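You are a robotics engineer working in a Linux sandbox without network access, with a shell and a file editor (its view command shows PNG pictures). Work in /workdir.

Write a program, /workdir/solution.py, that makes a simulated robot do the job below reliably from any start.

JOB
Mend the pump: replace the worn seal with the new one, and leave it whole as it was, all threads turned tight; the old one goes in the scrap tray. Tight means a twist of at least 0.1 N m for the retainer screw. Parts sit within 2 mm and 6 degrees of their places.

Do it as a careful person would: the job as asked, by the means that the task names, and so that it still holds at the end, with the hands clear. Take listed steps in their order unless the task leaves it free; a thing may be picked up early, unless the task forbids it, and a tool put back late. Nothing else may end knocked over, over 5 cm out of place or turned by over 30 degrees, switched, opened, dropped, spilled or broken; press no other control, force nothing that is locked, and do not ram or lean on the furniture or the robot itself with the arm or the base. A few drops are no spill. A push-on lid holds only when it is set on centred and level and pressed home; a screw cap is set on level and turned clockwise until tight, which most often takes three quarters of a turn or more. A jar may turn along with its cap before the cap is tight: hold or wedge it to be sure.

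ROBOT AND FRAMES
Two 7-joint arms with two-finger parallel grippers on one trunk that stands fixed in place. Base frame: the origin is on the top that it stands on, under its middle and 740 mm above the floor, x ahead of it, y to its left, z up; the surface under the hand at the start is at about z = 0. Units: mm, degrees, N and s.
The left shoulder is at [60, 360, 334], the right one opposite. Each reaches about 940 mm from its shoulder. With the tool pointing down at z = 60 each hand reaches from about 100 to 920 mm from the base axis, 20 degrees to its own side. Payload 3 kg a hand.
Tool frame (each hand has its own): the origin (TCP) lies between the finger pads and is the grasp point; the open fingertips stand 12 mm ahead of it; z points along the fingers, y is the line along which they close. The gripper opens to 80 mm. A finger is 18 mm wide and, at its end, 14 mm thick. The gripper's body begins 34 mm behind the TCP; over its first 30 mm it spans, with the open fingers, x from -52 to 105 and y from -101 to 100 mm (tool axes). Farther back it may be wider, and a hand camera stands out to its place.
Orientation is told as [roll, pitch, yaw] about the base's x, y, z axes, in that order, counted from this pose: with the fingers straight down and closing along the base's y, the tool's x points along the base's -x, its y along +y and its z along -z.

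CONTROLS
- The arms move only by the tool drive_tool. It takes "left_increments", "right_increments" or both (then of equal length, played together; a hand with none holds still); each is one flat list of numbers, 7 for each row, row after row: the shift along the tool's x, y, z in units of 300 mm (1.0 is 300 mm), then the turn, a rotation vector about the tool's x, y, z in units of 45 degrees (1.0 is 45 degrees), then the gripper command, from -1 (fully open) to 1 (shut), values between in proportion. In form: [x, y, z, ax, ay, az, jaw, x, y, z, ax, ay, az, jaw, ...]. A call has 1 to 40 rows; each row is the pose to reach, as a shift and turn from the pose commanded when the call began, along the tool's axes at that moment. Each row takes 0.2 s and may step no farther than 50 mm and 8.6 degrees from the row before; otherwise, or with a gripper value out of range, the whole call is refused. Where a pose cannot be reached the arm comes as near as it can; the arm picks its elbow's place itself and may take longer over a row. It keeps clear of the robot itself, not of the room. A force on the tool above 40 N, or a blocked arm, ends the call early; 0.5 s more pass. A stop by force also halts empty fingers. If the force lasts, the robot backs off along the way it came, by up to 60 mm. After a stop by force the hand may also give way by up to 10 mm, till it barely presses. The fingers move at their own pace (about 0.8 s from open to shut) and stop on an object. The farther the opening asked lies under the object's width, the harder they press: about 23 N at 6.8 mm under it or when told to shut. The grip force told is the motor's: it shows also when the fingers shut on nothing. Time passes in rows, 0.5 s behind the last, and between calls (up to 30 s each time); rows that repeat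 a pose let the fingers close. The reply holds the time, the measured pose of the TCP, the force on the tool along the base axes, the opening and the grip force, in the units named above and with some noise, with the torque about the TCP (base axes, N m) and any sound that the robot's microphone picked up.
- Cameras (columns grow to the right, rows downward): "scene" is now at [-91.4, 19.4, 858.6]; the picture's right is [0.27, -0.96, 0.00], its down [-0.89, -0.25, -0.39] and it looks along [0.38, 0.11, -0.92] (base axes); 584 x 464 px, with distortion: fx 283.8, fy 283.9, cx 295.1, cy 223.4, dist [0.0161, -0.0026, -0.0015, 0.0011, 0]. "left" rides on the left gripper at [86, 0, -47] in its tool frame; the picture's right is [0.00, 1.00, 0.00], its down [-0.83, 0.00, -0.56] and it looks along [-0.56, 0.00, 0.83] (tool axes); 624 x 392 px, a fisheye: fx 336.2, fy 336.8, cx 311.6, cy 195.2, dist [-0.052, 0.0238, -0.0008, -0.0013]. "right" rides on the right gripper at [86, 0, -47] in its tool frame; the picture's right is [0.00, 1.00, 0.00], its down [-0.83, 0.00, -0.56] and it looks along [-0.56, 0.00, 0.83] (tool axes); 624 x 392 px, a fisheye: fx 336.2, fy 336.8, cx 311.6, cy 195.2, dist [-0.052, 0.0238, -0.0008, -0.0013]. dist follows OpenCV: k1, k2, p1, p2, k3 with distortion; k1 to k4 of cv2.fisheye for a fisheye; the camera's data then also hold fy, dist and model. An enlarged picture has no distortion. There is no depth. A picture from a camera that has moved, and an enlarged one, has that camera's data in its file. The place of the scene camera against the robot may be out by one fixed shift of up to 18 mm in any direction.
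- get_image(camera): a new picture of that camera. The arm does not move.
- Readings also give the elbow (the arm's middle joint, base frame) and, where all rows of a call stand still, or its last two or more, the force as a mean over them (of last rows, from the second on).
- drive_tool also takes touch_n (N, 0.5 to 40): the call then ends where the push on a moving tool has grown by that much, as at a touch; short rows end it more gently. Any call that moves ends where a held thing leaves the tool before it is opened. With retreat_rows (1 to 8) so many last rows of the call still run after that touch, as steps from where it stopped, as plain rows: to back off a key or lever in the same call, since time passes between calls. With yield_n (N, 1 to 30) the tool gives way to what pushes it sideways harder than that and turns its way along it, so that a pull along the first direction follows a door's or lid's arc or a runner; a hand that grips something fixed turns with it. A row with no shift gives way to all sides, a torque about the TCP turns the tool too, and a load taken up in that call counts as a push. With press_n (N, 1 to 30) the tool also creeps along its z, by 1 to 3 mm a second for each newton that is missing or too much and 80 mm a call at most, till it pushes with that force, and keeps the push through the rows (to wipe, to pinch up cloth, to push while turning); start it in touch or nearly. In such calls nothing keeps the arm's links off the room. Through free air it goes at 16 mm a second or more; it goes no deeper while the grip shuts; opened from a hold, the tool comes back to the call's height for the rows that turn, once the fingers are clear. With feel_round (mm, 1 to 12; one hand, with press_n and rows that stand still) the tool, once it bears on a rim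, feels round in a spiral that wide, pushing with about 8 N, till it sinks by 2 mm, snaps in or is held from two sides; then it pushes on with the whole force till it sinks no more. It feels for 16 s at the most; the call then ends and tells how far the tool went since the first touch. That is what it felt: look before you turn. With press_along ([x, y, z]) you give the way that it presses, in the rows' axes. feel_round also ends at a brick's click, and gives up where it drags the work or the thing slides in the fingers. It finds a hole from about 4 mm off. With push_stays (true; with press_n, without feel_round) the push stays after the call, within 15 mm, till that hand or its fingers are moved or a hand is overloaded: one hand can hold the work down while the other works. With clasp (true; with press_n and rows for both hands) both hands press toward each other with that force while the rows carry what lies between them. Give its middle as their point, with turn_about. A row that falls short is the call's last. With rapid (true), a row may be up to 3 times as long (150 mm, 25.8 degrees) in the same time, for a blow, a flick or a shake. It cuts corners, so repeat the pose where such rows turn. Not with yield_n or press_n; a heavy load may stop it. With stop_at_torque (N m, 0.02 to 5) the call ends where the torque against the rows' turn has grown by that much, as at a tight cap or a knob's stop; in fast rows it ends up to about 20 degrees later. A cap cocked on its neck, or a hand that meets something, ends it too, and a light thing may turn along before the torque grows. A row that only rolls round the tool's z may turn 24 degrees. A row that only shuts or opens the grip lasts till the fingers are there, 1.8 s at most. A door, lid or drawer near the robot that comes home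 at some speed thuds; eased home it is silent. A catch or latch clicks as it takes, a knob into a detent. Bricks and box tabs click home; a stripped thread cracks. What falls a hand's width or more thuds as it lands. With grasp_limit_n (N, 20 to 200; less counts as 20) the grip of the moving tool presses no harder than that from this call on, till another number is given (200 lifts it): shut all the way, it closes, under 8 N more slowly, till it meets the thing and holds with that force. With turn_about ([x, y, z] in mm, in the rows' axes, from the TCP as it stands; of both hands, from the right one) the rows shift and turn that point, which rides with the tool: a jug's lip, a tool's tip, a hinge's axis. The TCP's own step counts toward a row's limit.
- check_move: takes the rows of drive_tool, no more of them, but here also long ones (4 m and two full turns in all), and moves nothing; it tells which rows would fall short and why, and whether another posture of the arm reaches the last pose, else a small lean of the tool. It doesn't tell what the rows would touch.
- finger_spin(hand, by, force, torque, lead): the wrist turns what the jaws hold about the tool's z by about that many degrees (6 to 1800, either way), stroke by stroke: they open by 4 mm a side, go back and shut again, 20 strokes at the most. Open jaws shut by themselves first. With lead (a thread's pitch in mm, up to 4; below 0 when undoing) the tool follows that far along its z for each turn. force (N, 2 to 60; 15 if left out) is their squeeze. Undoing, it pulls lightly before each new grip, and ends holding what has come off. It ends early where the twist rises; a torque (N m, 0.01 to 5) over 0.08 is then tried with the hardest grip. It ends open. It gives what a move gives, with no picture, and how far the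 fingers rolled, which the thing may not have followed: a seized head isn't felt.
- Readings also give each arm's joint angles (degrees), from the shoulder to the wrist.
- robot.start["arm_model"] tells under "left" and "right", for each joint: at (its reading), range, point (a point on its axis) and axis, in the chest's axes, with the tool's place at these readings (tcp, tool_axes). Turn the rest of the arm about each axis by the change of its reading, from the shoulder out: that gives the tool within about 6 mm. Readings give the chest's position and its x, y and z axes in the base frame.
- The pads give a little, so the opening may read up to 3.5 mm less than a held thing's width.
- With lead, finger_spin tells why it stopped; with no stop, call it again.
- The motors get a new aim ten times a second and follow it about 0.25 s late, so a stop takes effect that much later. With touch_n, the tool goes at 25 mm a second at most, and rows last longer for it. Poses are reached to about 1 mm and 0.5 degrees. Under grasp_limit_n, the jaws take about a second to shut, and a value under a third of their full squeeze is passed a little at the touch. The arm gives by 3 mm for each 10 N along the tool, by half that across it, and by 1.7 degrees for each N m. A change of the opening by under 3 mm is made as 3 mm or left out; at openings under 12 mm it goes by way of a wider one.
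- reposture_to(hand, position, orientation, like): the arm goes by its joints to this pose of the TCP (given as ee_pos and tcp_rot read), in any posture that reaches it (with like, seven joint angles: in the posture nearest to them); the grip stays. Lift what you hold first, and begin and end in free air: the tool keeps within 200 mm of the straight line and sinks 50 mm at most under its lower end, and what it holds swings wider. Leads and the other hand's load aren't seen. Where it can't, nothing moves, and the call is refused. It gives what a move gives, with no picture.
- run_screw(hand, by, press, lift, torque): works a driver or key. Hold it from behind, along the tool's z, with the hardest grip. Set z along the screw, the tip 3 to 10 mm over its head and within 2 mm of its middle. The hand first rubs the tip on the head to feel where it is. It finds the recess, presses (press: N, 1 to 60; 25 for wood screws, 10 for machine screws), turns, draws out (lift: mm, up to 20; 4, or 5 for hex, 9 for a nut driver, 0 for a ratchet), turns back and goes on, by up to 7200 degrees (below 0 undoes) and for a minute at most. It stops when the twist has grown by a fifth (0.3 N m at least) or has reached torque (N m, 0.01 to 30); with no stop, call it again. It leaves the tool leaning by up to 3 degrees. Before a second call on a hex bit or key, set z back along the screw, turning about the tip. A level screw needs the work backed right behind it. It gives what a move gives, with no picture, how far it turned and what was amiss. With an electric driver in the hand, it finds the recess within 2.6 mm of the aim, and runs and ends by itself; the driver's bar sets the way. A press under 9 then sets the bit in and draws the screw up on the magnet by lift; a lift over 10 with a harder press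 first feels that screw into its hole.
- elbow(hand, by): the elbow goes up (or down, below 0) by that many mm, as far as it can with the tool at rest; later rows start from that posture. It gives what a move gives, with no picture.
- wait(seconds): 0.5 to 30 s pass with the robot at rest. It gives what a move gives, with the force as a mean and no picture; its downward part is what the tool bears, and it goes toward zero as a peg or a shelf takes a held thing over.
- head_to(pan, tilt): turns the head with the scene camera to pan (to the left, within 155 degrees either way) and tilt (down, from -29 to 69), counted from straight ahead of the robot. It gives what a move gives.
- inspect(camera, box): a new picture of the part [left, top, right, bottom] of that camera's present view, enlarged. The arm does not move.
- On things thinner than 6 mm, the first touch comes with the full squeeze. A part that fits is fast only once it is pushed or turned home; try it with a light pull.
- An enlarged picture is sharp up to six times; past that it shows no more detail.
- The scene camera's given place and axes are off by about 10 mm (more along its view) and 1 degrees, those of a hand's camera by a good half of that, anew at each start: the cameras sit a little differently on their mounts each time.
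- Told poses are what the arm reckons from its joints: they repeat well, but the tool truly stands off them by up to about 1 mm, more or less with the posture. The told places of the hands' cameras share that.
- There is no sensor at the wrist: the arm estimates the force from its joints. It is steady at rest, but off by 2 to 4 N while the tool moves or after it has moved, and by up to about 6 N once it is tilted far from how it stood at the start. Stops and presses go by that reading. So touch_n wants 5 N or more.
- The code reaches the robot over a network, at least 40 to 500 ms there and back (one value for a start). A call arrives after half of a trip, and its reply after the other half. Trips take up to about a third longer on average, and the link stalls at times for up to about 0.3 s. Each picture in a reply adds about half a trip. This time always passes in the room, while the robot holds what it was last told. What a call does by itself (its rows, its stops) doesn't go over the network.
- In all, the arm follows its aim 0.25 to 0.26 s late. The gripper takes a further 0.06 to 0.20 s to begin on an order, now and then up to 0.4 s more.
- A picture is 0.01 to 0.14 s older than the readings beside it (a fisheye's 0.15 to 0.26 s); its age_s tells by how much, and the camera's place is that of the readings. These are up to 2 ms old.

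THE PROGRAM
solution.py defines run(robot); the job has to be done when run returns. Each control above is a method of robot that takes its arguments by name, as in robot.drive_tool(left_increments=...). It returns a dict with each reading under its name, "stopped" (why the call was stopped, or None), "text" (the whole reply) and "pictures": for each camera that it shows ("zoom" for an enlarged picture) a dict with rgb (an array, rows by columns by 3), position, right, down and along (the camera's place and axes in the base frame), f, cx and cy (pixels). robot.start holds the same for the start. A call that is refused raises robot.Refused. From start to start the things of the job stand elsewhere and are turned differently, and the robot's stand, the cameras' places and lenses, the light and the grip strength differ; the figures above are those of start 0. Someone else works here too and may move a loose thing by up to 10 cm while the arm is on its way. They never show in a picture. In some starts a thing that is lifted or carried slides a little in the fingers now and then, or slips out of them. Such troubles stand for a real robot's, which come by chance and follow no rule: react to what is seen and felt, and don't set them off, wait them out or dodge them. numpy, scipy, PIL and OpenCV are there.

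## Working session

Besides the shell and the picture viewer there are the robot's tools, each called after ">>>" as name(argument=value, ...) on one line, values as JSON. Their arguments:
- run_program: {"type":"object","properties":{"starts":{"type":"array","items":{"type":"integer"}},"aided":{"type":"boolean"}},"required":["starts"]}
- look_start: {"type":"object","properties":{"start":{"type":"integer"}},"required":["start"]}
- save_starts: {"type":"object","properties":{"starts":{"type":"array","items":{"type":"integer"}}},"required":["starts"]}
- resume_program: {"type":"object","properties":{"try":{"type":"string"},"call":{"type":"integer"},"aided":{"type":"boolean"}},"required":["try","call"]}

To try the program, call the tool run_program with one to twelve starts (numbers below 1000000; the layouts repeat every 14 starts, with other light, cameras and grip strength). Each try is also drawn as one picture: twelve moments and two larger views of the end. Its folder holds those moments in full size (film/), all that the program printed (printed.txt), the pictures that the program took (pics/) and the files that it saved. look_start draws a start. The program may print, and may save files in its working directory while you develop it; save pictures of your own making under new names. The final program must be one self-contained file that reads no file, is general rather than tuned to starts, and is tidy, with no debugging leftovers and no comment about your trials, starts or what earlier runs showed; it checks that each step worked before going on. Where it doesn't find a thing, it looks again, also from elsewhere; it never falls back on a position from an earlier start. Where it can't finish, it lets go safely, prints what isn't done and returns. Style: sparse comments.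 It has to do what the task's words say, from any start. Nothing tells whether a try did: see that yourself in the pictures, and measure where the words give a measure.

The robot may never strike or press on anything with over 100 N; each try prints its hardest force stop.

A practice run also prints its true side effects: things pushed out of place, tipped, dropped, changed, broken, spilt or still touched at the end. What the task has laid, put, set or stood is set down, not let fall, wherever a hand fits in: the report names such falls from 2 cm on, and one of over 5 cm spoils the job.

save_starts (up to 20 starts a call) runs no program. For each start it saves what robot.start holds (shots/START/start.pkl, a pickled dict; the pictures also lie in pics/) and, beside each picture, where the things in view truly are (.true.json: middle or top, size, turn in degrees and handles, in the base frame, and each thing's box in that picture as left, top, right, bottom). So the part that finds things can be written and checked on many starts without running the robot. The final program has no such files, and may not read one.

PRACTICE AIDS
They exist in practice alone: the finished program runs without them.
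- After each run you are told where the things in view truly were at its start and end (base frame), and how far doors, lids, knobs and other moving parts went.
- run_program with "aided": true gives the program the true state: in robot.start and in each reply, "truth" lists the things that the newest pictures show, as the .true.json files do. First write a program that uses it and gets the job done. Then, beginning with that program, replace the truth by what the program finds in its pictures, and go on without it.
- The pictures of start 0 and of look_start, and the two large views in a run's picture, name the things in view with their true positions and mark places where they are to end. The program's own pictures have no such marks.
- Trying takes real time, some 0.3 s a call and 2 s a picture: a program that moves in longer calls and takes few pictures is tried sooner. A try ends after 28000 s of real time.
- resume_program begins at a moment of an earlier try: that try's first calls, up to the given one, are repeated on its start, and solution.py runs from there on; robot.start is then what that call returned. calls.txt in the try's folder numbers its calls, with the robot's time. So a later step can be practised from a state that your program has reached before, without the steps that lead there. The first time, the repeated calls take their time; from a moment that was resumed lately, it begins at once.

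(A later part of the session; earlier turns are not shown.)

```bash
cd /workdir && cat dev/job.py
```

```text
class Job(Handling):
    def __init__(self, robot):
        super().__init__(robot)
        self.driver = Driver(self)

    def carry(self, part, deliver):
        """Takes a part and hands it to `deliver`. What slips out is found, stood upright and taken again."""
        for _ in range(10):
            try:
                two_handed = part.flipped and part not in (self.worn, self.screw)
                if two_handed and self.driver.held:
                    self.driver.use(self.driver.put_back)
                    self.come_to_pump()
                self.take(part)
                slant, twist = self.slant(part), abs(wrap(bearing(part.turn[1]) - 90 - WORK_YAW))
                note("held", part.name, round(slant), round(twist), part.flipped)  #D
                square = (-52 if part is self.screw else -22) < slant < 12 and twist < 15
                if square and (part is self.worn or not part.flipped):
                    return deliver(part)
                if two_handed and part.flipped and abs(slant) < 35:
                    self.turn_over(part)
                else:
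                    self.set_aside(part)
            except Dropped:
                note("!!! dropped", part.name, self.left.p)  #D
                self.holding, self.left.opening, part.fell = None, 80, True
                self.left.rise(max(220 - self.left.p[2], 10))
                self.search(part)
                if part is self.worn and self.in_tray(part):
                    print("The worn seal fell into the tray and was not set down.")
                    return None
        raise Trouble(f"the {part.name} cannot be brought to its place")

    def take(self, part):
        """Lifts a part. If a seal clings to the retainer, both go back for another try."""
        arm = self.left
        for attempt in range(14):
            self.grasp(part)
            if part is not self.retainer or not self.seated(part):
                return self.lift(part)
            p, R, seat = arm.p, arm.R, arm.level(part.p, SEAL_SEAT)
            sway = R[:, 1] * (attempt % 2)
            arm.play([(p + UP * 0.6 * k + sway * (-1) ** (k // 2), R) for k in range(1, 12)]
                     + [(p + UP * z, R) for z in (8, 11, 14, 17, 17)])
            view = arm.zoom(seat + UP * 10, 34)
            stays, clings = (Fit(view, LIP, seat + UP * z, [2, 2, 1], R @ FLIP).score for z in (0, 17))
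            note("stays", round(stays, 2), round(clings, 2))  #D
            if stays > max(clings, 0.4):
                arm.rise(22, step=6, rest=0)
                return self.check(part)
            arm.go(p + UP * 7, R, step=4, rest=0)
            arm.go(p - UP * 3, R, step=1.2, touch_n=5, rest=0)
            arm.grip(part.opening)
            self.holding = None
        raise Trouble("the seal clings to the retainer")

    def install(self, part):
        arm = self.left
        for nudge in (0, 1.3, -1.3, 2.6, -2.6, 0) if part is self.screw else (0, 0, 0, 0):
            place = arm.level(self.pump + heading(WORK_YAW) * nudge, part.seat), turned(self.pump_turn)
            p, R = part.tool_pose(*place)
            self.travel(p + UP * (part.clear + 20), R)
            self.measure_held(part)
            p, R = part.tool_pose(*place)
            for height in (8, 2):
                arm.go(p + UP * (part.clear + height), R, step=4, rest=0)
            arm.go(p - UP * 3, R, step=1.2, touch_n=6, rest=0)
            zs = [round(arm.p[2] - p[2], 1)]  #D
            if part in (self.cylinder, self.retainer):
                arm.press(14, 3)
                zs.append(round(arm.p[2] - p[2], 1))  #D
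            if arm.p[2] - p[2] > 1.8 and part is not self.screw:
                arm.press(10, 2, feel_round=3)
                zs.append(round(arm.p[2] - p[2], 1))  #D
            note("install", part.name, *zs, (arm.p - p)[:2].round(1))  #D
            if arm.p[2] - p[2] < 2.5:
                self.release(part, arm)
                part.stands_at(*place)
                return self.confirm(part)
            self.lift(part)
        raise Trouble(f"the {part.name} does not go home")

    def confirm(self, part):
        """Sees that a part sits on the pump, and so where the pump now stands."""
        if not (self.screw_is_in() if part is self.screw else self.locate(part, 4)):
            raise Dropped(f"the {part.name} does not sit on the pump")
        note("confirm", part.name, (part.p - self.pump).round(1))  #D
        if part is not self.screw:
            self.pump = at_height(part.p, 0)

    def screw_is_in(self):
        head = self.left.level(self.pump, SCREW_LOOSE)
        return Fit(self.left.zoom(head, 25), HEAD, head, [4, 4]).score > 0.4

    def sight_pump(self, shape, height):
        arm = self.left
        for above in (60, 80):
            self.travel(arm.level(self.pump, height + above), frame(WORK_YAW))
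            fit = Fit(arm.zoom(arm.level(self.pump, height + 5), 34), shape, arm.level(self.pump, height), [8, 8])
            if fit.score > 0.38:
                note("sight", (fit.p - self.pump).round(1))  #D
                self.pump = at_height(fit.p, 0)
                return
        raise Trouble("the piston is not to be seen")

    def find_tray(self):
        arm = self.left
        self.turn_hand(self.round_shoulder(50, 320), leaning(50, 10, 0))
        for towards in (50, 65, 35, 50):
            arm.go(self.round_shoulder(towards, 320), leaning(towards, 10, 0))
            tray = find_tray(arm.look(), arm.level(arm.p, TRAY_RIM), 300)
            if tray:
                out = at_height(tray.centre - arm.shoulder, 0) + [7, 0, 0]
                R = leaning(bearing(out), max(0, (320 - distance(out, 0)) / 4), tray.turn)
                arm.go(tray.centre + UP * 90, R)
                fit = Fit(arm.look(), TRAY, tray.centre, [20, 20, 0, 0, 0, 8], turned(tray.turn))
                if fit.score > 0.35:
                    return arm.level(fit.p, TRAY_FLOOR), R
        raise Trouble("the scrap tray is not to be found")

    def in_tray(self, part):
        if not tinted(part.views[0].colours(part.middle + circle(25, 0)), *RED).any():
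            return False
        floor, R = self.find_tray()
        return np.all(np.abs((part.middle - floor) @ R) < [41, 56, 24])

    def scrap(self, part):
        arm = self.left
        floor, R = self.find_tray()
        self.lower(part, arm, floor + [7, 0, 13], R)
        arm.rise(1, rest=0)
        self.release(part, arm, part.width + 6)
        arm.rise(40)
        if not any(distance(p, floor) < 45 for p in sweep(arm.look(), SEAL, floor, 80, 2)):
            raise Dropped("the worn seal is not in the tray")

    def remove_cylinder(self):
        self.travel(self.cylinder.contact + UP * 54, frame(WORK_YAW + self.pump_turn))
        if self.locate(self.cylinder):
            self.pump_turn = bearing(self.cylinder.R[:, 0])
        self.carry(self.cylinder, self.set_aside)

    def remove_retainer(self):
        self.driver.use(self.driver.withdraw)
        self.come_to_pump()
        self.sight_pump(RETAINER, RETAINER_SEAT)
        self.worn.stands_at(self.left.level(self.pump, SEAL_SEAT))
        self.retainer.stands_at(self.left.level(self.pump, RETAINER_SEAT))
        self.carry(self.retainer, self.set_aside)

    def fit_seal(self):
        arm, part = self.left, self.new
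        self.sight_pump(PISTON, SEAL_SEAT)
        self.travel(self.pump + [130, -40, 230], frame(185))
        for part.p in sweep(arm.look(), SEAL, arm.level(arm.p, STAND_TOP), 260, 3):
            if self.locate(part):
                break
        else:
            self.search(part)
        self.carry(part, self.install)

    def fit_retainer(self):
        self.carry(self.retainer, self.install)
        note("screw in", self.screw_is_in())  #D
        if self.retainer.fell and not self.screw_is_in():
            self.search(self.screw)
            self.carry(self.screw, self.install)

    def fit_cylinder(self):
        self.come_to_pump()
        self.sight_pump(RETAINER, RETAINER_SEAT)
        self.carry(self.cylinder, self.install)
        self.left.rise(110)
        self.stand_back()

    def steps(self):
        driver = self.driver
        return [("find the pump", self.survey),
                ("take off the cylinder", self.remove_cylinder),
                ("undo the screw", lambda: driver.use(driver.drive, False)),
                ("take off the retainer", self.remove_retainer),
                ("scrap the worn seal", lambda: self.carry(self.worn, self.scrap)),
                ("fit the new seal", self.fit_seal),
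                ("refit the retainer", self.fit_retainer),
                ("tighten the screw", lambda: driver.use(driver.drive, True)),
                ("put the driver back", lambda: driver.use(driver.put_back)),
                ("refit the cylinder", self.fit_cylinder)]

    def put_down(self, arm, spot, R):
        if arm.read("finger_gap") > 3 and arm.read("grasp_force") > 2:
            arm.swing((at_height(spot, 300), R))
            arm.go(arm.level(spot, 10), step=4, touch_n=8)
            arm.grip(80)
            arm.rise(280)

    def give_up(self):
        """Sets down what the hands hold and takes them clear."""
        left, right, driver = self.left, self.right, self.driver
        steps = [lambda: left.rise(max(300 - left.p[2], 10), step=15), lambda: right.rise(50, step=10), driver.withdraw,
                 lambda: self.put_down(left, self.worn.rest, frame(180)), self.stand_back,
                 lambda: driver.put_back() if driver.held else self.put_down(right, self.worn.rest, frame(35))]
        for step in steps:
            with suppress(Trouble, self.link.robot.Refused):
                step()


def run(robot):
    job = Job(robot)
    todo = job.steps()
    try:
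        while todo:
            todo[0][1]()
            todo.pop(0)
    except Exception as trouble:
        log(traceback.format_exc())  #D
        job.give_up()
        print(f"Stopped: {trouble}. Not done: {', '.join(name for name, _ in todo)}.")
    else:
        print("The pump is mended.")
```

```bash
cd /workdir && cat dev/base.py dev/motion.py dev/parts.py
```

```text
"""Replaces a pump's cup seal. The left hand moves the parts, the right one works the electric driver."""
from contextlib import suppress
from functools import cache, cached_property
from itertools import product

import cv2
import numpy as np
from scipy.optimize import least_squares
from scipy.spatial import KDTree
from scipy.spatial.transform import Rotation as Rot

UP = np.array([0.0, 0.0, 1.0])
DOWN = np.diag([-1.0, 1.0, -1.0])
FLIP = np.diag([1.0, -1.0, -1.0])


class Trouble(Exception):
    """A step did not work and cannot be put right."""


class Dropped(Trouble):
    """The hand has lost what it held."""


def vec(*a):
    return np.array(a, float)


def distance(a, b):
    return np.linalg.norm(np.subtract(a, b), axis=-1)


def at_height(p, z):
    return vec(p[0], p[1], z)


def heading(deg):
    return vec(np.cos(np.radians(deg)), np.sin(np.radians(deg)), 0)


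def bearing(v):
    return float(np.degrees(np.arctan2(v[1], v[0])))


def wrap(deg, period=360):
    return (deg + period / 2) % period - period / 2


def frame(yaw, pitch=0.0, roll=0.0):
    return Rot.from_euler("xyz", [roll, pitch, yaw], degrees=True).as_matrix() @ DOWN


def turned(yaw):
    return frame(yaw) @ DOWN


def leaning(towards, lean, yaw):
    """The tool pointing down, with its wrist leant towards a bearing."""
    return Rot.from_rotvec(heading(towards + 90) * lean, degrees=True).as_matrix() @ frame(yaw)


def yaw_of(R):
    """The yaw of the nearest pose in which the tool points down."""
    return bearing([R[1, 1] - R[0, 0], -R[1, 0] - R[0, 1]])


def tilt(R):
    return float(np.degrees(np.arccos(np.clip(R[2, 2], -1, 1))))


def angle_between(R, S):
    return float(np.degrees(np.arccos(np.clip((np.sum(R * S) - 1) / 2, -1, 1))))


def angles(R):
    return Rot.from_matrix(R @ DOWN).as_euler("xyz", degrees=True)


# Heights over the bench.
CYLINDER_SEAT, SEAL_SEAT, RETAINER_SEAT = 110, 130, 131.7
SCREW_ENTERED, SCREW_TIGHT, SCREW_LOOSE = 138, 150, 156
STAND_TOP, TRAY_FLOOR, TRAY_RIM, BLOCK_TOP, DRIVER_TOP, LEAFLET_TOP = 16, 4, 34, 70, 226, 270
# The pump about its piston, as x and y ranges and a height.
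PUMP_BOXES = [(-59, 55, -48, 170, 12), (-42, 42, -32, 152, 98), (-46, 46, -28, 28, 110),
              (-64, -30, 36, 84, 112), (-50, 50, 88, 155, 227)]

# Joint angles.
PARK = [2, -55, 0, 105, 0, 160, -45]
MIDWAY = [30, -20, 0, 120, 0, 80, -100]
WAITING = [25, -25, 0, 125, 0, 80, 0]
ELBOW_OUT = [28, 50, 72, 83, -49, 81, -78]

WORK_YAW = 120
CAMERA = vec(86, 0, -47)
# Where the right hand waits: empty, with the driver, and with the driver during a search.
AWAY, HOLDING, ASIDE = ((vec(*p), frame(35)) for p in ([420, -560, 420], [560, -270, 380], [490, -400, 400]))
PASSING_PART = vec(450, 0, 350), frame(-90, -88)
PASSING_DRIVER = vec(460, -40, 425), frame(-65, -88)
STATION, REACHING = vec(390, -10, 532), frame(-105, -88)
OVERVIEWS = [(vec(20, -30, 330), frame(120, 30)), (vec(90, -60, 350), frame(180, 25))]
# Yaw, pitch, and how far the tool stands aside and back from what it looks at.
RIGHT_SIGHTINGS = [(30, 0, 0, 150), (90, 0, 50, 70), (120, 20, 0, 60), (180, 0, 0, 70), (180, -15, -40, 140)]
LEFT_SIGHTINGS = [(-90, 0, 0, 150), (180, -15, -40, 140), (180, 0, 0, 70), (120, 20, 0, 60), (100, 0, 50, 70)]


class Link:
    """The robot's controls and its newest readings."""

    def __init__(self, robot):
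        self.robot, self.now = robot, robot.start

    def __call__(self, name, **args):
        reply = getattr(self.robot, name)(**args)
        if "left_ee_pos" in reply:
            self.now = reply
        return reply

    def heard(self, sound):
        return any(line.startswith("heard") and sound in line for line in self.now["text"].split("\n"))

    def look(self, camera, *corrections):
        return View(self("get_image", camera=camera)["pictures"][camera], *corrections)

    def zoom(self, camera, view, point, radius):
        size = vec(*view.rgb.shape[1::-1])
        half = int(np.clip(radius * view.scale(point), 52, size[1] / 2 - 1))
        u, v = np.clip(view.project(point), half, size - half).astype(int).tolist()
        reply = self("inspect", camera=camera, box=[u - half, v - half, u + half, v + half])
        return View(reply["pictures"]["zoom"], view.fix, view.gain)


class Arm:
    def __init__(self, link, side):
        self.link, self.side = link, side
        self.model = link.now["arm_model"][side]
        self.chest = vec(*link.now["chest position"])
        self.shoulder = self.chest + self.model["point"][0]
        self.first = self.p, self.R, link.now["pictures"][side]
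        self.opening, self.fix, self.gain, self.table = 80.0, np.zeros(6), 1.0, 0.0

    def read(self, name):
        return np.array(self.link.now[f"{self.side}_{name}"], float)

    p = property(lambda self: self.read("ee_pos"))
    R = property(lambda self: frame(*self.read("tcp_rot")[::-1]))
    q = property(lambda self: self.read("joint angles"))

    def holds(self, width):
        return -4.5 < self.read("finger_gap") - width < 2.3 and self.read("grasp_force") > 2

    def level(self, p, height):
        return at_height(p, self.table + height)

    def look(self):
        return self.link.look(self.side, self.fix, self.gain)

    def zoom(self, point, radius):
        p, R, picture = self.first
        view = View(picture, self.fix, self.gain)
        return self.link.zoom(self.side, view, p + R @ self.R.T @ (point - self.p), radius)

    def calibrate(self, mark, stances):
        """Finds the camera's mounting error and cast from views of the cylinder's top; returns its place and turn."""
        prior, sightings, greys = np.r_[np.zeros(6), mark], [], []
        weights = 0.15 / vec(4, 4, 7, 0.5, 0.5, 0.5, 100, 100, 2)

        def misses(x):
            seen = [(View(camera, x[:6]).project(x[6:]) - uv) / scale for camera, uv, scale in sightings]
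            return np.r_[np.ravel(seen), (x - prior) * weights]

        for yaw, pitch, aside, back in stances:
            R = frame(yaw, pitch)
            for farther in (0, 25):
                self.go(mark - R @ [0, aside, back + farther], R)
                view = self.zoom(mark, 40 if sightings else 75)
                reed = find_reed(view, mark, 35 if sightings else 70)
                if reed:
                    break
            else:
                raise Trouble(f"the {self.side} camera does not find the cylinder")
            camera = {key: value for key, value in view.picture.items() if key != "rgb"}
            sightings.append((camera, view.project(reed.centre), view.scale(mark)))
            solved = least_squares(misses, np.r_[self.fix, mark])
            self.fix, mark = solved.x[:6], solved.x[6:]
            greys += list(view.colours(reed.centre + circle(20, 0)) + 1e-3)
        self.gain = np.median(np.mean(greys, 1, keepdims=True) / greys, 0)
        self.table = mark[2] - prior[8]
        note("cal", self.side, solved.x.round(3).tolist(), np.abs(solved.fun[:-9]).max().round(2))  #D
        return mark, wrap(bearing(reed.along) - 90, 180)

    def row(self, p, R):
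        turn = Rot.from_matrix(self.R.T @ R).as_rotvec(degrees=True)
        return [*((p - self.p) @ self.R / 300).tolist(), *(turn / 45).tolist(), 1 - self.opening / 40]

    def can_reach(self, *poses):
        rows = [x for pose in poses for x in self.row(*pose)]
        return self.link("check_move", **{f"{self.side}_increments": rows})["text"].startswith("every")

    def play(self, poses, **options):
        """Sends poses as rows; tells whether a touch ended the move."""
        while poses:
            rows = [self.row(*pose) for pose in poses[:40]]
            count = next((k for k, row in enumerate(rows) if np.linalg.norm(row[3:6]) > 3.7), len(rows))
            reply = self.link("drive_tool", **{f"{self.side}_increments": sum(rows[:count], [])}, **options)
            stopped = reply["stopped"]
            if stopped and "left the tool" in stopped:
                raise Dropped(stopped)
            if stopped and options:
                return True
            if stopped or (distance(self.p, poses[count - 1][0]) > 15 and "press_n" not in options):
                raise Trouble(stopped or f"the {self.side} arm falls short")
            poses = poses[count:]
        return False

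    def follow(self, way, step=40.0, rest=1, **options):
        p, R, legs = self.p, self.R, []
        for p1, R1 in way:
            turn = Rot.from_matrix(R.T @ R1).as_rotvec()
            legs.append((p, R, p1 - p, turn, max(distance(p1, p) / step, np.degrees(distance(turn, 0)) / 7.5, 1e-3)))
            p, R = p1, R1
        ends = np.cumsum([0] + [leg[4] for leg in legs])
        pace = np.ones(int(np.ceil(ends[-1])))
        if step > 10 and ends[-1] > 1:
            pace = np.r_[0.5, pace[1:], 0.5]
        poses = []
        for s in np.cumsum(pace) / pace.sum() * ends[-1]:
            k = int(np.clip(np.searchsorted(ends, s) - 1, 0, len(legs) - 1))
            p, R, shift, turn, rows = legs[k]
            share = (s - ends[k]) / rows
            poses.append((p + shift * share, R @ Rot.from_rotvec(turn * share).as_matrix()))
        return self.play(poses + poses[-1:] * rest, **options)

    def go(self, p, R=None, **options):
        return self.follow([(p, self.R if R is None else R)], **options)

    def rise(self, by, **options):
        return self.go(self.p + UP * by, **options)

    def hop(self, p, R, height):
        self.follow([(at_height(self.p, max(height, self.p[2])), self.R), (at_height(p, max(height, p[2])), R), (p, R)])

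    def grip(self, opening, limit=200):
        self.opening = min(opening, 80)
        with suppress(Dropped):
            self.play([(self.p, self.R)], grasp_limit_n=limit)

    def press(self, force, seconds, **options):
        self.play([(self.p, self.R)] * round(seconds * 5), press_n=force, press_along=(-self.R[2]).tolist(), **options)

    def shifted(self, q):
        """How the first joints, at these angles, turn and shift the rest of the arm's model."""
        m, R, t = self.model, np.eye(3), self.chest
        for axis, point, angle, at in zip(m["axis"], np.array(m["point"]), q, m["at"]):
            S = Rot.from_rotvec(np.radians(angle - at) * np.array(axis)).as_matrix()
            t, R = t + R @ (point - S @ point), R @ S
        return t, R

    def pose_at(self, q):
        t, R = self.shifted(q)
        return R @ self.model["tcp"] + t, Rot.from_matrix(R @ np.transpose(self.model["tool_axes"])).as_matrix()

    def wrist_at(self, q):
        """The middles of the wrist and of the forearm's bulge beside it."""
        t, R = self.shifted(q[:5])
        return [t + R @ (self.model["point"][5] - aside * vec(*self.model["axis"][5])) for aside in (0, 75)]

    def posture(self, p, R):
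        """Joint angles for a pose, with the elbow up."""
        sign, towards = self.model["axis"][0][2], bearing(p - self.shoulder)
        low, high = np.transpose(self.model["range"])
        twist = wrap(sign * (towards - yaw_of(R)) + 45) - 45

        def miss(q):
            p1, R1 = self.pose_at(q)
            return np.r_[p1 - p, 200 * Rot.from_matrix(R.T @ R1).as_rotvec(), 0.05 * q[2]]

        seed = np.clip([sign * towards, 0, 0, 130, 0, 50, twist], low + 1, high - 1)
        return least_squares(miss, seed, bounds=(low, high), max_nfev=25).x

    def joint_way(self, *postures):
        q, way = self.q, []
        for q1 in np.array(postures, float):
            way += [self.pose_at(q + (q1 - q) * k / 8) for k in range(1, 9)]
            q = q1
        return way

    def reposture(self, like, least=3):
        """Swings the elbow round with the tool in its place. A larger change could take a wide way."""
        if least < np.abs(like - self.q).max() < 90 and abs(like[5] - self.q[5]) < 30:
            with suppress(self.link.robot.Refused):
                self.link("reposture_to", hand=self.side, position=self.p.tolist(),
                          orientation=angles(self.R).tolist(), like=[float(a) for a in like])

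    def straighten(self):
        self.reposture(self.posture(self.p, self.R), 12)

    def swing(self, *poses):
        """A long move by way of the joints, with the elbow up."""
        self.straighten()
        q, way = self.posture(self.p, self.R), []
        for pose in poses:
            q1 = self.posture(*pose)
            way += [self.pose_at(q + (q1 - q) * k / 8) for k in range(1, 8)] + [pose]
            q = q1
        self.follow(way)
        self.straighten()


class Part:
    """A loose part: the place and axes of its foot, and its grips (width, height) from the top and from the foot."""

    def __init__(self, name, shape, grips, seat, clear, shut_to=0, limit=25, sure=7):
        self.name, self.shape, self.grips, self.seat, self.clear = name, shape, grips, seat, clear
        self.shut_to, self.limit, self.sure = shut_to, limit, sure
        self.size = np.hypot(2 * shape.radius, shape.height)
        self.rest, self.fell = None, False
        self.stands_at(None)

    width = property(lambda self: self.grips[self.flipped][0])
    opening = property(lambda self: min(self.width + 19, 80))
    contact = property(lambda self: self.p + self.R[:, 2] * self.grips[self.flipped][1])
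    middle = property(lambda self: self.p + self.R[:, 2] * self.shape.height / 2)
    points = property(lambda self: self.p + self.shape.points @ self.R.T)
    post = property(lambda self: (self.middle, self.shape.rims[0][0] + 1, self.points[:, 2].max()))
    face = property(lambda self: self.R @ FLIP if self.flipped else self.R)

    def stands_at(self, p, R=np.eye(3)):
        self.p, self.R, self.strayed, self.flipped, self.views = p, R, False, False, []

    def seen_by(self, arm):
        return arm.zoom(self.middle, self.size / 2 + 12)

    def looks_right(self, view, fit):
        body = stroke(UP * 2, UP * 24) if self.shape is SCREW else circle(16, 3)
        colours = view.colours(fit.p + body @ fit.R.T)
        shade = np.median(colours.max(-1)) / np.median(view.rgb.max(-1))
        if self.shape in (CYLINDER, SCREW):
            return self.shape is CYLINDER or shade < 0.7
        if tinted(colours, *ORANGE).mean() > 0.5:
            return self.name == "new seal"
        return shade < 1.25 if self.name == "worn seal" else self.name == "retainer" and shade > 0.75

    def attach(self, arm):
        self.offset, self.turn = (self.p - arm.p) @ arm.R, arm.R.T @ self.R

    def track(self, arm):
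        self.p, self.R = arm.p + arm.R @ self.offset, arm.R @ self.turn

    def tool_pose(self, p, R):
        tool = R @ self.turn.T
        return p - tool @ self.offset, tool

    def resting_pose(self, spot, R):
        """Where the tool, turned to R, is when the part in it comes down on a spot."""
        middle = R @ (self.offset + self.turn[:, 2] * self.shape.height / 2)
        return spot - at_height(middle, ((self.offset + self.shape.points @ self.turn.T) @ R[2]).min()), R


@cache
def hand_outline(opening):
    """Points of the fingers and of the gripper's body, in the tool frame."""
    fingers = [(x, side * (opening / 2 + y), z) for x in np.linspace(-9, 9, 5) for side in (1, -1)
               for y, z in ((0, 12), (7, 12), (14, 12), (0, -8), (18, -8), (0, -24), (28, -24))]
    body = [(side * x, y, z) for x, z in ((21, -34), (32, -100)) for side in (1, -1) for y in range(-100, 101, 20)]
    body += [(x, y, z) for x, z in ((-52, -34), (-52, -75), (95, -40), (105, -56)) for y in (-17, 0, 17)]
    return np.array(fingers), np.vstack([body] + [circle(55, z)[::8] for z in (-120, -180, -240)])
```

```bash
cd /workdir && cat dev/bench.py
```

```text
class Bench:
    """What is known of the bench, and how the left hand gets about over it and finds the parts."""

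    def __init__(self, robot):
        self.link = Link(robot)
        self.left, self.right = Arm(self.link, "left"), Arm(self.link, "right")
        self.cylinder = Part("cylinder", CYLINDER, [(57, 22), (57, 30)], CYLINDER_SEAT, clear=42, limit=200)
        self.retainer = Part("retainer", RETAINER, [(25.4, 11.8), (38.7, 4)], RETAINER_SEAT, clear=13)
        self.screw = Part("screw", SCREW, [(10.8, 23), (5, 5)], SCREW_ENTERED, clear=9, sure=5)
        self.worn = Part("worn seal", SEAL, [(42.2, 4), (42.2, 4.5)], SEAL_SEAT, clear=6, shut_to=40.5)
        self.new = Part("new seal", SEAL, [(42.2, 4), (42.2, 4.5)], SEAL_SEAT, clear=6, shut_to=40.5)
        self.posts = [(self.left.shoulder, 100, 450), (self.right.shoulder, 100, 450), (self.left.chest, 70, 900)]
        self.holding = None

    def others(self, part):
        return [other for other in (self.cylinder, self.retainer, self.worn, self.new)
                if other is not part and other.p is not None]

    def stand_back(self):
        arm = self.left
        if arm.p[2] < 280:
            self.hop(*self.moved(arm.p, arm.R, at_height(arm.p if self.far(arm.p) else self.pump + [130, 0, 0], 300)))
        if np.abs(arm.q - PARK).max() < 30:
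            arm.follow(arm.joint_way(WAITING))
        elif np.abs(arm.q - WAITING).max() > 15:
            arm.swing(arm.pose_at(WAITING))

    def park(self):
        self.stand_back()
        self.left.follow(self.left.joint_way(PARK))
        self.left.reposture(PARK)

    def come_to_pump(self):
        self.stand_back()
        self.left.swing((self.pump + [20, 0, 280], frame(WORK_YAW)))

    def towards(self, p):
        return bearing(p - self.left.shoulder)

    def round_shoulder(self, towards, radius):
        return at_height(self.left.shoulder + heading(towards) * radius, 320)

    def moved(self, p, R, to):
        """A pose taken to another place with the same twist of the wrist."""
        return to, turned(self.towards(to) - self.towards(p)) @ R

    def far(self, p):
        """Whether a place is on the left, where tall things stand."""
        return self.towards(p) > -35

    def hop(self, p, R):
        arm = self.left
        way = np.linspace(*(at_height(end, max(end[2], 200)) for end in (arm.p, p)), 15)
        low = not self.far(arm.p) and all(self.has_room(*pose) for pose in product(way, (arm.R, R)))
        arm.hop(p, R, 200 if low else 300)

    def turn_hand(self, p, R):
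        """Readies the left hand for a pose. It makes its large turns only in the open."""
        arm = self.left
        far = self.far(arm.p), self.far(p)
        if any(far) and distance(arm.p[:2], p[:2]) > 120 or angle_between(arm.R, R) > 30:
            start, end = (self.round_shoulder(self.towards(end), 340) if beyond else self.pump + [130, -40, 230]
                          for end, beyond in zip((arm.p, p), far))
            self.hop(*self.moved(arm.p, arm.R, start))
            crossing = [(self.round_shoulder(-20, 380), frame(-60))] * (far[0] != far[1])
            arm.swing(*crossing, self.moved(p, R, end))

    def travel(self, p, R):
        arm = self.left
        if distance(arm.p[:2], p[:2]) < 25 and angle_between(arm.R, R) < 12:
            return arm.go(p, R)
        self.turn_hand(p, R)
        if not self.far(p):
            return self.hop(p, R)
        arm.hop(at_height(p, max(p[2], 300)), R, 300)
        if p[2] < 299 and arm.go(p, R, step=5, touch_n=10):
            raise Trouble("something is in the left hand's way")

    def leaflet_gap(self, points):
        return np.maximum(self.leaflet.query(points[..., :2])[0] - 5, points[..., 2] - LEAFLET_TOP).min()

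    def clearance(self, points):
        """How far points stay from the bench, the wall, the leaflet and the pump's body."""
        x, y, z = ((points - self.left.level(self.pump, 0)) @ turned(self.pump_turn)).T
        gaps = [np.max([x0 - x, x - x1, y0 - y, y - y1, z - top], 0) for x0, x1, y0, y1, top in PUMP_BOXES]
        return min(np.min(gaps), z.min() + 3.5, self.leaflet_gap(points), self.wall - 5 - points[..., 0].max())

    def has_room(self, p, R, part=None, margins=(0.5, 5)):
        """Whether the hand, open for a part, is clear of the pump, the robot's stand and the other parts."""
        posts = self.posts + [(self.pump + heading(self.pump_turn) * side, 4, 126) for side in (34, -34)]
        posts += [(self.pump, 21.5, SEAL_SEAT)] + [other.post for other in self.others(part or self.holding)]
        for outline, margin in zip(hand_outline(part.opening if part else 80), margins):
            points = p + outline @ R.T
            gaps = [np.maximum(distance(points[:, :2], c[:2]) - radius, points[:, 2] - top) for c, radius, top in posts]
            if min(np.min(gaps), self.clearance(points)) < margin:
                return False
        return True

    def has_posture(self, p, R):
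        """Whether the left arm reaches a pose with its elbow and wrist clear of tall things."""
        q = self.left.posture(p, R)
        wrist, bulge = self.left.wrist_at(q)
        return (distance(self.left.pose_at(q)[0], p) < 1 and q[1] < 72 and abs(q[2]) < 20 and -202 < q[6] < 112
                and self.clearance(bulge) > 45 and self.leaflet_gap(wrist) > 55)

    def choose(self, poses, part=None):
        """The first of the tool poses that has room and that the left arm reaches from above."""
        arm, refused = self.left, []
        for margins, (p, R) in product([(0.5, 5), (-2, 0)], poses):
            tried = any(distance(p, p1) < 15 and angle_between(R, R1) < 12 for p1, R1 in refused)
            if len(refused) < 120 and not tried and self.has_room(p, R, part, margins):
                if self.has_posture(p, R):
                    self.turn_hand(p, R)
                    if arm.can_reach(*[(at_height(p, z), R) for z in np.linspace(max(p[2], 200), p[2], 4)]):
                        return p, R
                note("refused", p.round(), angles(R).round())  #D
                refused.append((p, R))
        raise Trouble(f"the {part.name if part else 'place'} is out of reach")

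    def find_pump(self):
        scene = View(self.link.now["pictures"]["scene"])
        for pan in (-10, -30, 30, None):
            for p in sweep(scene, CYLINDER, vec(330, 0, CYLINDER_SEAT), 400, 3):
                reed = find_reed(self.link.zoom("scene", scene, p + UP * 48.4, 40), p + UP * 48.4)
                if reed:
                    return scene, reed.centre
            if pan is None:
                raise Trouble("the pump is not to be found")
            self.link("head_to", pan=pan, tilt=67)
            scene = self.link.look("scene")

    def survey(self):
        """Finds the pump, trues both hand cameras on it and keeps pictures of the undisturbed bench."""
        scene, mark = self.find_pump()
        self.right.swing((mark + [150, -100, 190], frame(30)))
        top, _ = self.right.calibrate(mark, RIGHT_SIGHTINGS)
        self.right.go(top + [110, -80, 200], frame(150))
        self.right.swing(AWAY)
        self.left.swing(self.left.pose_at(MIDWAY))
        top, self.pump_turn = self.left.calibrate(at_height(top, mark[2]), LEFT_SIGHTINGS)
        self.pump, self.overviews, taken = at_height(top, 0), [], []
        self.cylinder.stands_at(self.left.level(top, CYLINDER_SEAT), turned(self.pump_turn))
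        for wish in ([240, -130, 0], [150, -20, 0], [250, 0, 0]):
            taken.append(free_spot(scene, at_height(mark, 0) + wish, taken))
        self.cylinder.rest, self.retainer.rest, spare = (self.left.level(spot + top - mark, 0) for spot in taken)
        self.screw.rest = self.worn.rest = self.new.rest = spare
        for shift, R in OVERVIEWS:
            self.left.hop(self.pump + shift, R, 250)
            self.overviews.insert(0, (self.pump + shift, R, self.left.look()))
        self.find_bounds(self.overviews[0][2])

    def find_bounds(self, view):
        """The mat's colour, the wall, and the ground that the leaflet hides beyond the pump."""
        self.tint = mat_tint(view, self.worn.rest)
        rgb, grid = view.plan(self.pump + [300, 270, 0], 190, 8)
        covered = blobs(view.sees(grid) & ~tinted(rgb, *self.tint[:3]), grid)
        hidden = [p[:2] for blob in covered if blob.length > 120 for p in blob.points]
        self.leaflet = KDTree(np.reshape(hidden, (-1, 2)))
        p, _, picture = self.right.first
        self.wall = mat_end(View(picture, self.right.fix, self.right.gain), self.tint, self.right.level(p, 0))
        note("wall", self.wall, np.round(self.tint, 2), self.leaflet.n)  #D

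    def locate(self, part, spread=8):
        """Measures a part close to where it should be."""
        view, spin = part.seen_by(self.left), 8 * (part.shape is CYLINDER)
        freedom = [5, 5, 5, 8, 8, spin] if part.strayed else [spread, spread, 0, 0, 0, spin]
        fit = Fit(view, part.shape, part.p, freedom, part.R, part.shape.height / 2)
        if fit.clarity < 2.5 or not part.looks_right(view, fit):
            return False
        part.p, part.R = fit.p, fit.R
        self.settle(part, view)
        return True

    def settle(self, part, view):
        """Slides a part that seems to be about on the bench along the line of sight till it is."""
        gap, sight = part.points[:, 2].min() - self.left.table, part.p - view.eye
        if gap < (7 if part is self.screw else 2.5):
            part.p = part.p - sight * gap / sight[2]

    def look_down(self, near, aside, radius):
        """An enlarged picture of a place, with the left camera so far aside from over it."""
        frames = [frame(self.towards(near) + turn, 25) for turn in (250, 200, 300, 70)]
        eye = vec(min(near[0], self.wall - 130), near[1], 0) + aside
        poses = [(at_height(eye - R @ CAMERA, z), R) for R in frames for z in (240, 300)]
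        self.travel(*self.choose([(p, R) for p, R in poses if p[2] >= 300 or not self.far(p)]))
        return self.left.zoom(near, radius)

    def lookouts(self, near):
        """Pictures of the whole bench, first where a thing was lost, each with the earlier one from there."""
        beyond = [(self.round_shoulder(towards, 330), frame(towards - 110, 25), None) for towards in (-20, 20, 55)]
        beyond.sort(key=lambda stance: distance(stance[0], near))
        close = self.overviews + [(vec(self.wall - 220, self.pump[1] - 60, 330), frame(180, 25), None)]
        for p, R, before in beyond + close if self.far(near) else close + beyond:
            self.travel(p, R)
            yield self.left.look(), before

    def examine(self, part, near, half):
        """Looks at a place from two sides for a part that lies in any way."""
        out = heading(bearing(near - self.pump - [0, np.clip((near - self.pump)[1], 0, 120), 0])) * 40 * (near[2] < 100)
        views = [self.look_down(near, out + heading(self.towards(near) + 20) * side, part.shape.radius + 1.3 * half[0])
                 for side in (55, -55)]
        shape = BARREL if part.shape is CYLINDER else part.shape
        return [(fit, views) for fit in find_poses(views, shape, near, half)
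                if self.clearance(fit.p + shape.points @ fit.R.T) > -9 and part.looks_right(views[0], fit)][:1]

    def likely_places(self, part):
        """Places where the bench has changed or shows the part's rim, each with the box to search there."""
        arm = self.left
        known = [(other.middle, 18) for other in self.others(part)] + [(c, radius + 30) for c, radius, _ in self.posts]
        on_pump = [(arm.level(self.pump + [0, 10, 0], 122 + part.shape.height / 2), [56, 56, 32])]
        if part is self.screw:
            on_pump.clear()
        elif distance(arm.p[:2], self.pump[:2]) < 20:
            yield on_pump.pop()
        for view, before in self.lookouts(arm.p):
            bench = arm.level(arm.p, 0)
            places = islands(view, self.tint, bench + UP * 10, part.size)
            if part is not self.screw:
                places += list(sweep(view, part.shape, bench, 300, 2))
            if before:
                ignored = [(self.pump + UP * 130, 50)] + [(o.middle, o.shape.radius) for o in self.others(part)]
                places[:0] = changes(before, view, bench + UP * 12, part.shape.radius, ignored)
            for place in places:
                fresh = all(distance(place[:2], spot[:2]) > radius for spot, radius in known)
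                possible = self.clearance(arm.level(place, 30)) > -5
                if fresh and possible and in_the_open(view, self.tint, place, part.size / 2):
                    known.append((place, 18))
                    yield arm.level(place, 10 + part.shape.rims[0][0] / 2), [26, 26, 20]
            if before and on_pump:
                yield on_pump.pop()

    def search(self, part):
        note("!!! search", part.name)  #D
        found = []
        if distance(self.right.p, HOLDING[0]) < 20:
            with suppress(Dropped):
                self.right.go(*ASIDE, step=20)
        for near, half in self.likely_places(part):
            with suppress(Trouble):
                found += self.examine(part, near, half)
            note("place", near.round(), [round(fit.clarity, 1) for fit, _ in found])  #D
            if any(fit.clarity > part.sure for fit, _ in found):
                break
        fit, views = max(found, key=lambda sighting: sighting[0].clarity, default=(None, None))
        if not fit or fit.clarity < 0.75 * part.sure:
            raise Trouble(f"the {part.name} is not to be found")
        part.p, part.R, part.strayed, part.views = fit.p, fit.R, True, views + [self.left.look()]
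        if part.shape is CYLINDER:
            spins = [Fit(views, TRIM, fit.p, [1, 1, 1, 0, 0, 6], fit.R @ turned(spin)) for spin in range(0, 180, 10)]
            part.R = max(spins, key=lambda spun: spun.clarity).R
        part.flipped = tilt(fit.R) > 110
        self.settle(part, views[0])
        note("!!! found", part.name, part.middle.round(1), round(tilt(part.R)), round(fit.score, 2), true(part.name))  #D


class Handling(Bench):
    """Picking parts up, standing them upright and setting them down."""

    def grasps(self, part, failed):
        """Tool poses that close across the part, the squarest and least hemmed in first."""
        towards, spin, options = self.towards(part.p), bearing(part.R[:, 0]) + WORK_YAW, []
        cramped = part.p[2] < 100 and distance(part.p[:2], self.right.shoulder[:2]) < 310
        wanted = towards - 110 if self.far(part.p) else 185 if cramped else WORK_YAW
        bare = bare_bench(part.views, self.tint)
        for turn, pitch in product(range(0, 360, 5), range(-110, 111, 5)):
            R = part.face @ frame(turn, pitch)
            yaw, lean = yaw_of(R), 180 - tilt(R)
            if abs(R[2, 1]) > 0.4 or lean > 52 or any(angle_between(R, other) < 25 for other in failed):
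                continue
            cost = 2 * abs(pitch) + lean + 100 * abs(R[2, 1]) + 0.1 * abs(wrap(yaw - wanted))
            if part.shape is CYLINDER and tilt(part.face) < 45:
                cost += abs(wrap(turn, 180)) if part.flipped else 0.5 * abs(wrap(yaw - spin, 180))
            p = part.contact - R[:, 2] * 9
            tips, body = (p + outline @ R.T for outline in hand_outline(part.opening))
            p = p + max(0, self.left.table + 0.7 - tips[:, 2].min()) * at_height(1.4 * R[:, 2], 1)
            if part.strayed and p[2] < 60:
                cost -= 200 * bare(tips).mean() + 60 * bare(body[:56]).mean()
            options.append((cost, p, R))
        return [option[1:] for option in sorted(options, key=lambda option: option[0])]

    def grasp(self, part):
        arm, failed = self.left, []
        for _ in range(6):
            arm.opening, contact = part.opening, part.contact
            if self.seated(part):
                p, R = contact + UP * 9, frame(WORK_YAW + self.pump_turn)
            else:
                p, R = self.choose(self.grasps(part, failed), part)
            self.travel(p + UP * 45, R)
            if not self.locate(part):
                self.search(part)
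                continue
            p = p + (part.contact - contact) * [1, 1, part.points[:, 2].min() > arm.table + 1]
            arm.go(p + UP * 35, R, step=8, rest=0)
            if arm.go(p, R, step=4, touch_n=12):
                arm.rise(0.5)
            if arm.p[2] - p[2] < 4:
                arm.grip(part.shut_to, part.limit)
                if arm.holds(part.width):
                    return self.take_hold(part)
                arm.grip(part.opening)
            note("!!! grasp failed", part.name, (arm.p - p).round(1))  #D
            failed.append(R)
            arm.rise(45, step=10)
        raise Trouble(f"the {part.name} cannot be gripped")

    def seated(self, part):
        return distance(part.p, self.left.level(self.pump, part.seat)) < 9 and tilt(part.R) < 5

    def take_hold(self, part):
        """Counts the part's turn about its axis so that the hand comes to the pump at its working yaw."""
        spin = bearing(part.R.T @ self.left.R[:, 1]) - 90 - WORK_YAW
        part.R = part.R @ turned(spin - wrap(spin, 180) * (part.shape is CYLINDER))
        part.attach(self.left)
        self.holding = part

    def check(self, part, arm=None):
        if not (arm or self.left).holds(part.width):
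            raise Dropped(f"the {part.name} left the hand")

    def lift(self, part):
        self.left.rise(10, step=1.5, rest=0)
        self.left.rise(part.clear + 5 + 20 * part.strayed, step=6, rest=0)
        self.check(part)

    def measure_held(self, part):
        """Sees how the part sits in the fingers, in case it has slid."""
        self.check(part)
        part.track(self.left)
        view, spin, sag = part.seen_by(self.left), 8 * (part.shape is CYLINDER), part.shape.height / 8
        fit = Fit(view, part.shape, part.p, [3, 3, 0, 0, 0, spin], part.R)
        slid = Fit(view, part.shape, part.p - UP * sag, [7, 7, 6 + sag, 10, 10, spin], part.R, part.grips[0][1])
        if slid.score > max(fit.score + (0.15 if distance(slid.p, fit.p) > 2.7 else 0.35), 0.4):
            note("slid", part.name, (slid.p - part.p).round(1), round(tilt(slid.R)))  #D
            fit = slid
        if fit.score > 0.33:
            part.p, part.R = fit.p, fit.R
            part.attach(self.left)

    def lower(self, part, arm, p, R):
        """Brings the held part down by touch."""
        arm.go(p + UP * (10 + part.shape.height / 4), R, step=15, rest=0)
        self.check(part, arm)
        for _ in range(2):
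            arm.go(p - UP * 5, R, step=1.5, touch_n=5, rest=0)
            if arm.p[2] - p[2] < 2:
                break
        note("down", part.name, round(arm.p[2] - p[2], 1), angles(R).round())  #D

    def release(self, part, arm, opening=None):
        part.track(arm)
        arm.grip(opening or part.opening)
        self.holding = None
        arm.rise(48, step=10)

    def slant(self, part):
        """The hand's pitch that would bring the held part level."""
        axis = part.turn[:, 2] * (-1 if part.flipped else 1)
        return float(np.degrees(np.arctan2(axis[0], -axis[2])))

    def set_aside(self, part):
        """Sets the held part level on the bench, or else lays it so that the next grip can."""
        arm, slant, yaws = self.left, self.slant(part), (WORK_YAW, 210, 30)
        if abs(slant) > 58 or part is self.screw:
            slant, yaws = slant - 90 * np.sign(slant), (210, 30) if slant > 0 else (30, 210)
        frames = [frame(yaw, slant * share) for share in np.linspace(1, 0, 11) for yaw in yaws]
        p, R = self.choose([part.resting_pose(part.rest, R) for R in frames], part)
        self.travel(p + UP * 50, R)
        self.lower(part, arm, p, R)
        self.release(part, arm)
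        if tilt(part.R) < 10:
            part.stands_at(arm.level(part.p, 0), turned(bearing(part.R[:, 0])))
            if self.locate(part):
                return
        self.search(part)

    def turn_over(self, part):
        """Passes a part that is upside down to the right hand, which stands it on the bench."""
        left, right = self.left, self.right
        self.stand_back()
        left.swing(PASSING_PART)
        self.measure_held(part)
        part.flipped = False
        axis = part.R[:, 2]
        across = np.cross(axis, left.R[:, 1]) / distance(np.cross(axis, left.R[:, 1]), 0)
        p, R = part.contact + axis * 7.5, np.c_[np.cross(axis, across), across, -axis]
        right.opening = part.opening
        right.swing((p + axis * 110, R))
        right.go(p + axis * 45, R, step=15)
        for back in (0, 3, -2.5):
            right.go(p + axis * back, R, step=3, touch_n=10)
            right.grip(part.shut_to, part.limit)
            passed = right.holds(part.width)
            if passed:
                break
            right.grip(part.opening)
        note("!!! hand-over", passed, (right.p - p).round(1), right.read("contact_force"), true(part.name), part.middle.round(1))  #D
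        (left if passed else right).grip(80)
        if passed:
            part.attach(right)
            self.holding = None
        left.go(left.p - left.R[:, 2] * 60, step=8, rest=0)
        with suppress(Dropped):
            right.go(p + axis * 100, R)
        self.stand_back()
        if passed:
            with suppress(Dropped):
                p, R = part.resting_pose(right.level(part.rest, 0), frame(35))
                right.swing((p + UP * 200, R))
                self.lower(part, right, p, R)
                self.release(part, right)
        right.opening, part.flipped = 80, not passed
        right.rise(max(300 - right.p[2], 10))
        right.swing(AWAY)
        self.come_to_pump()
        self.search(part) if passed else self.set_aside(part)
```

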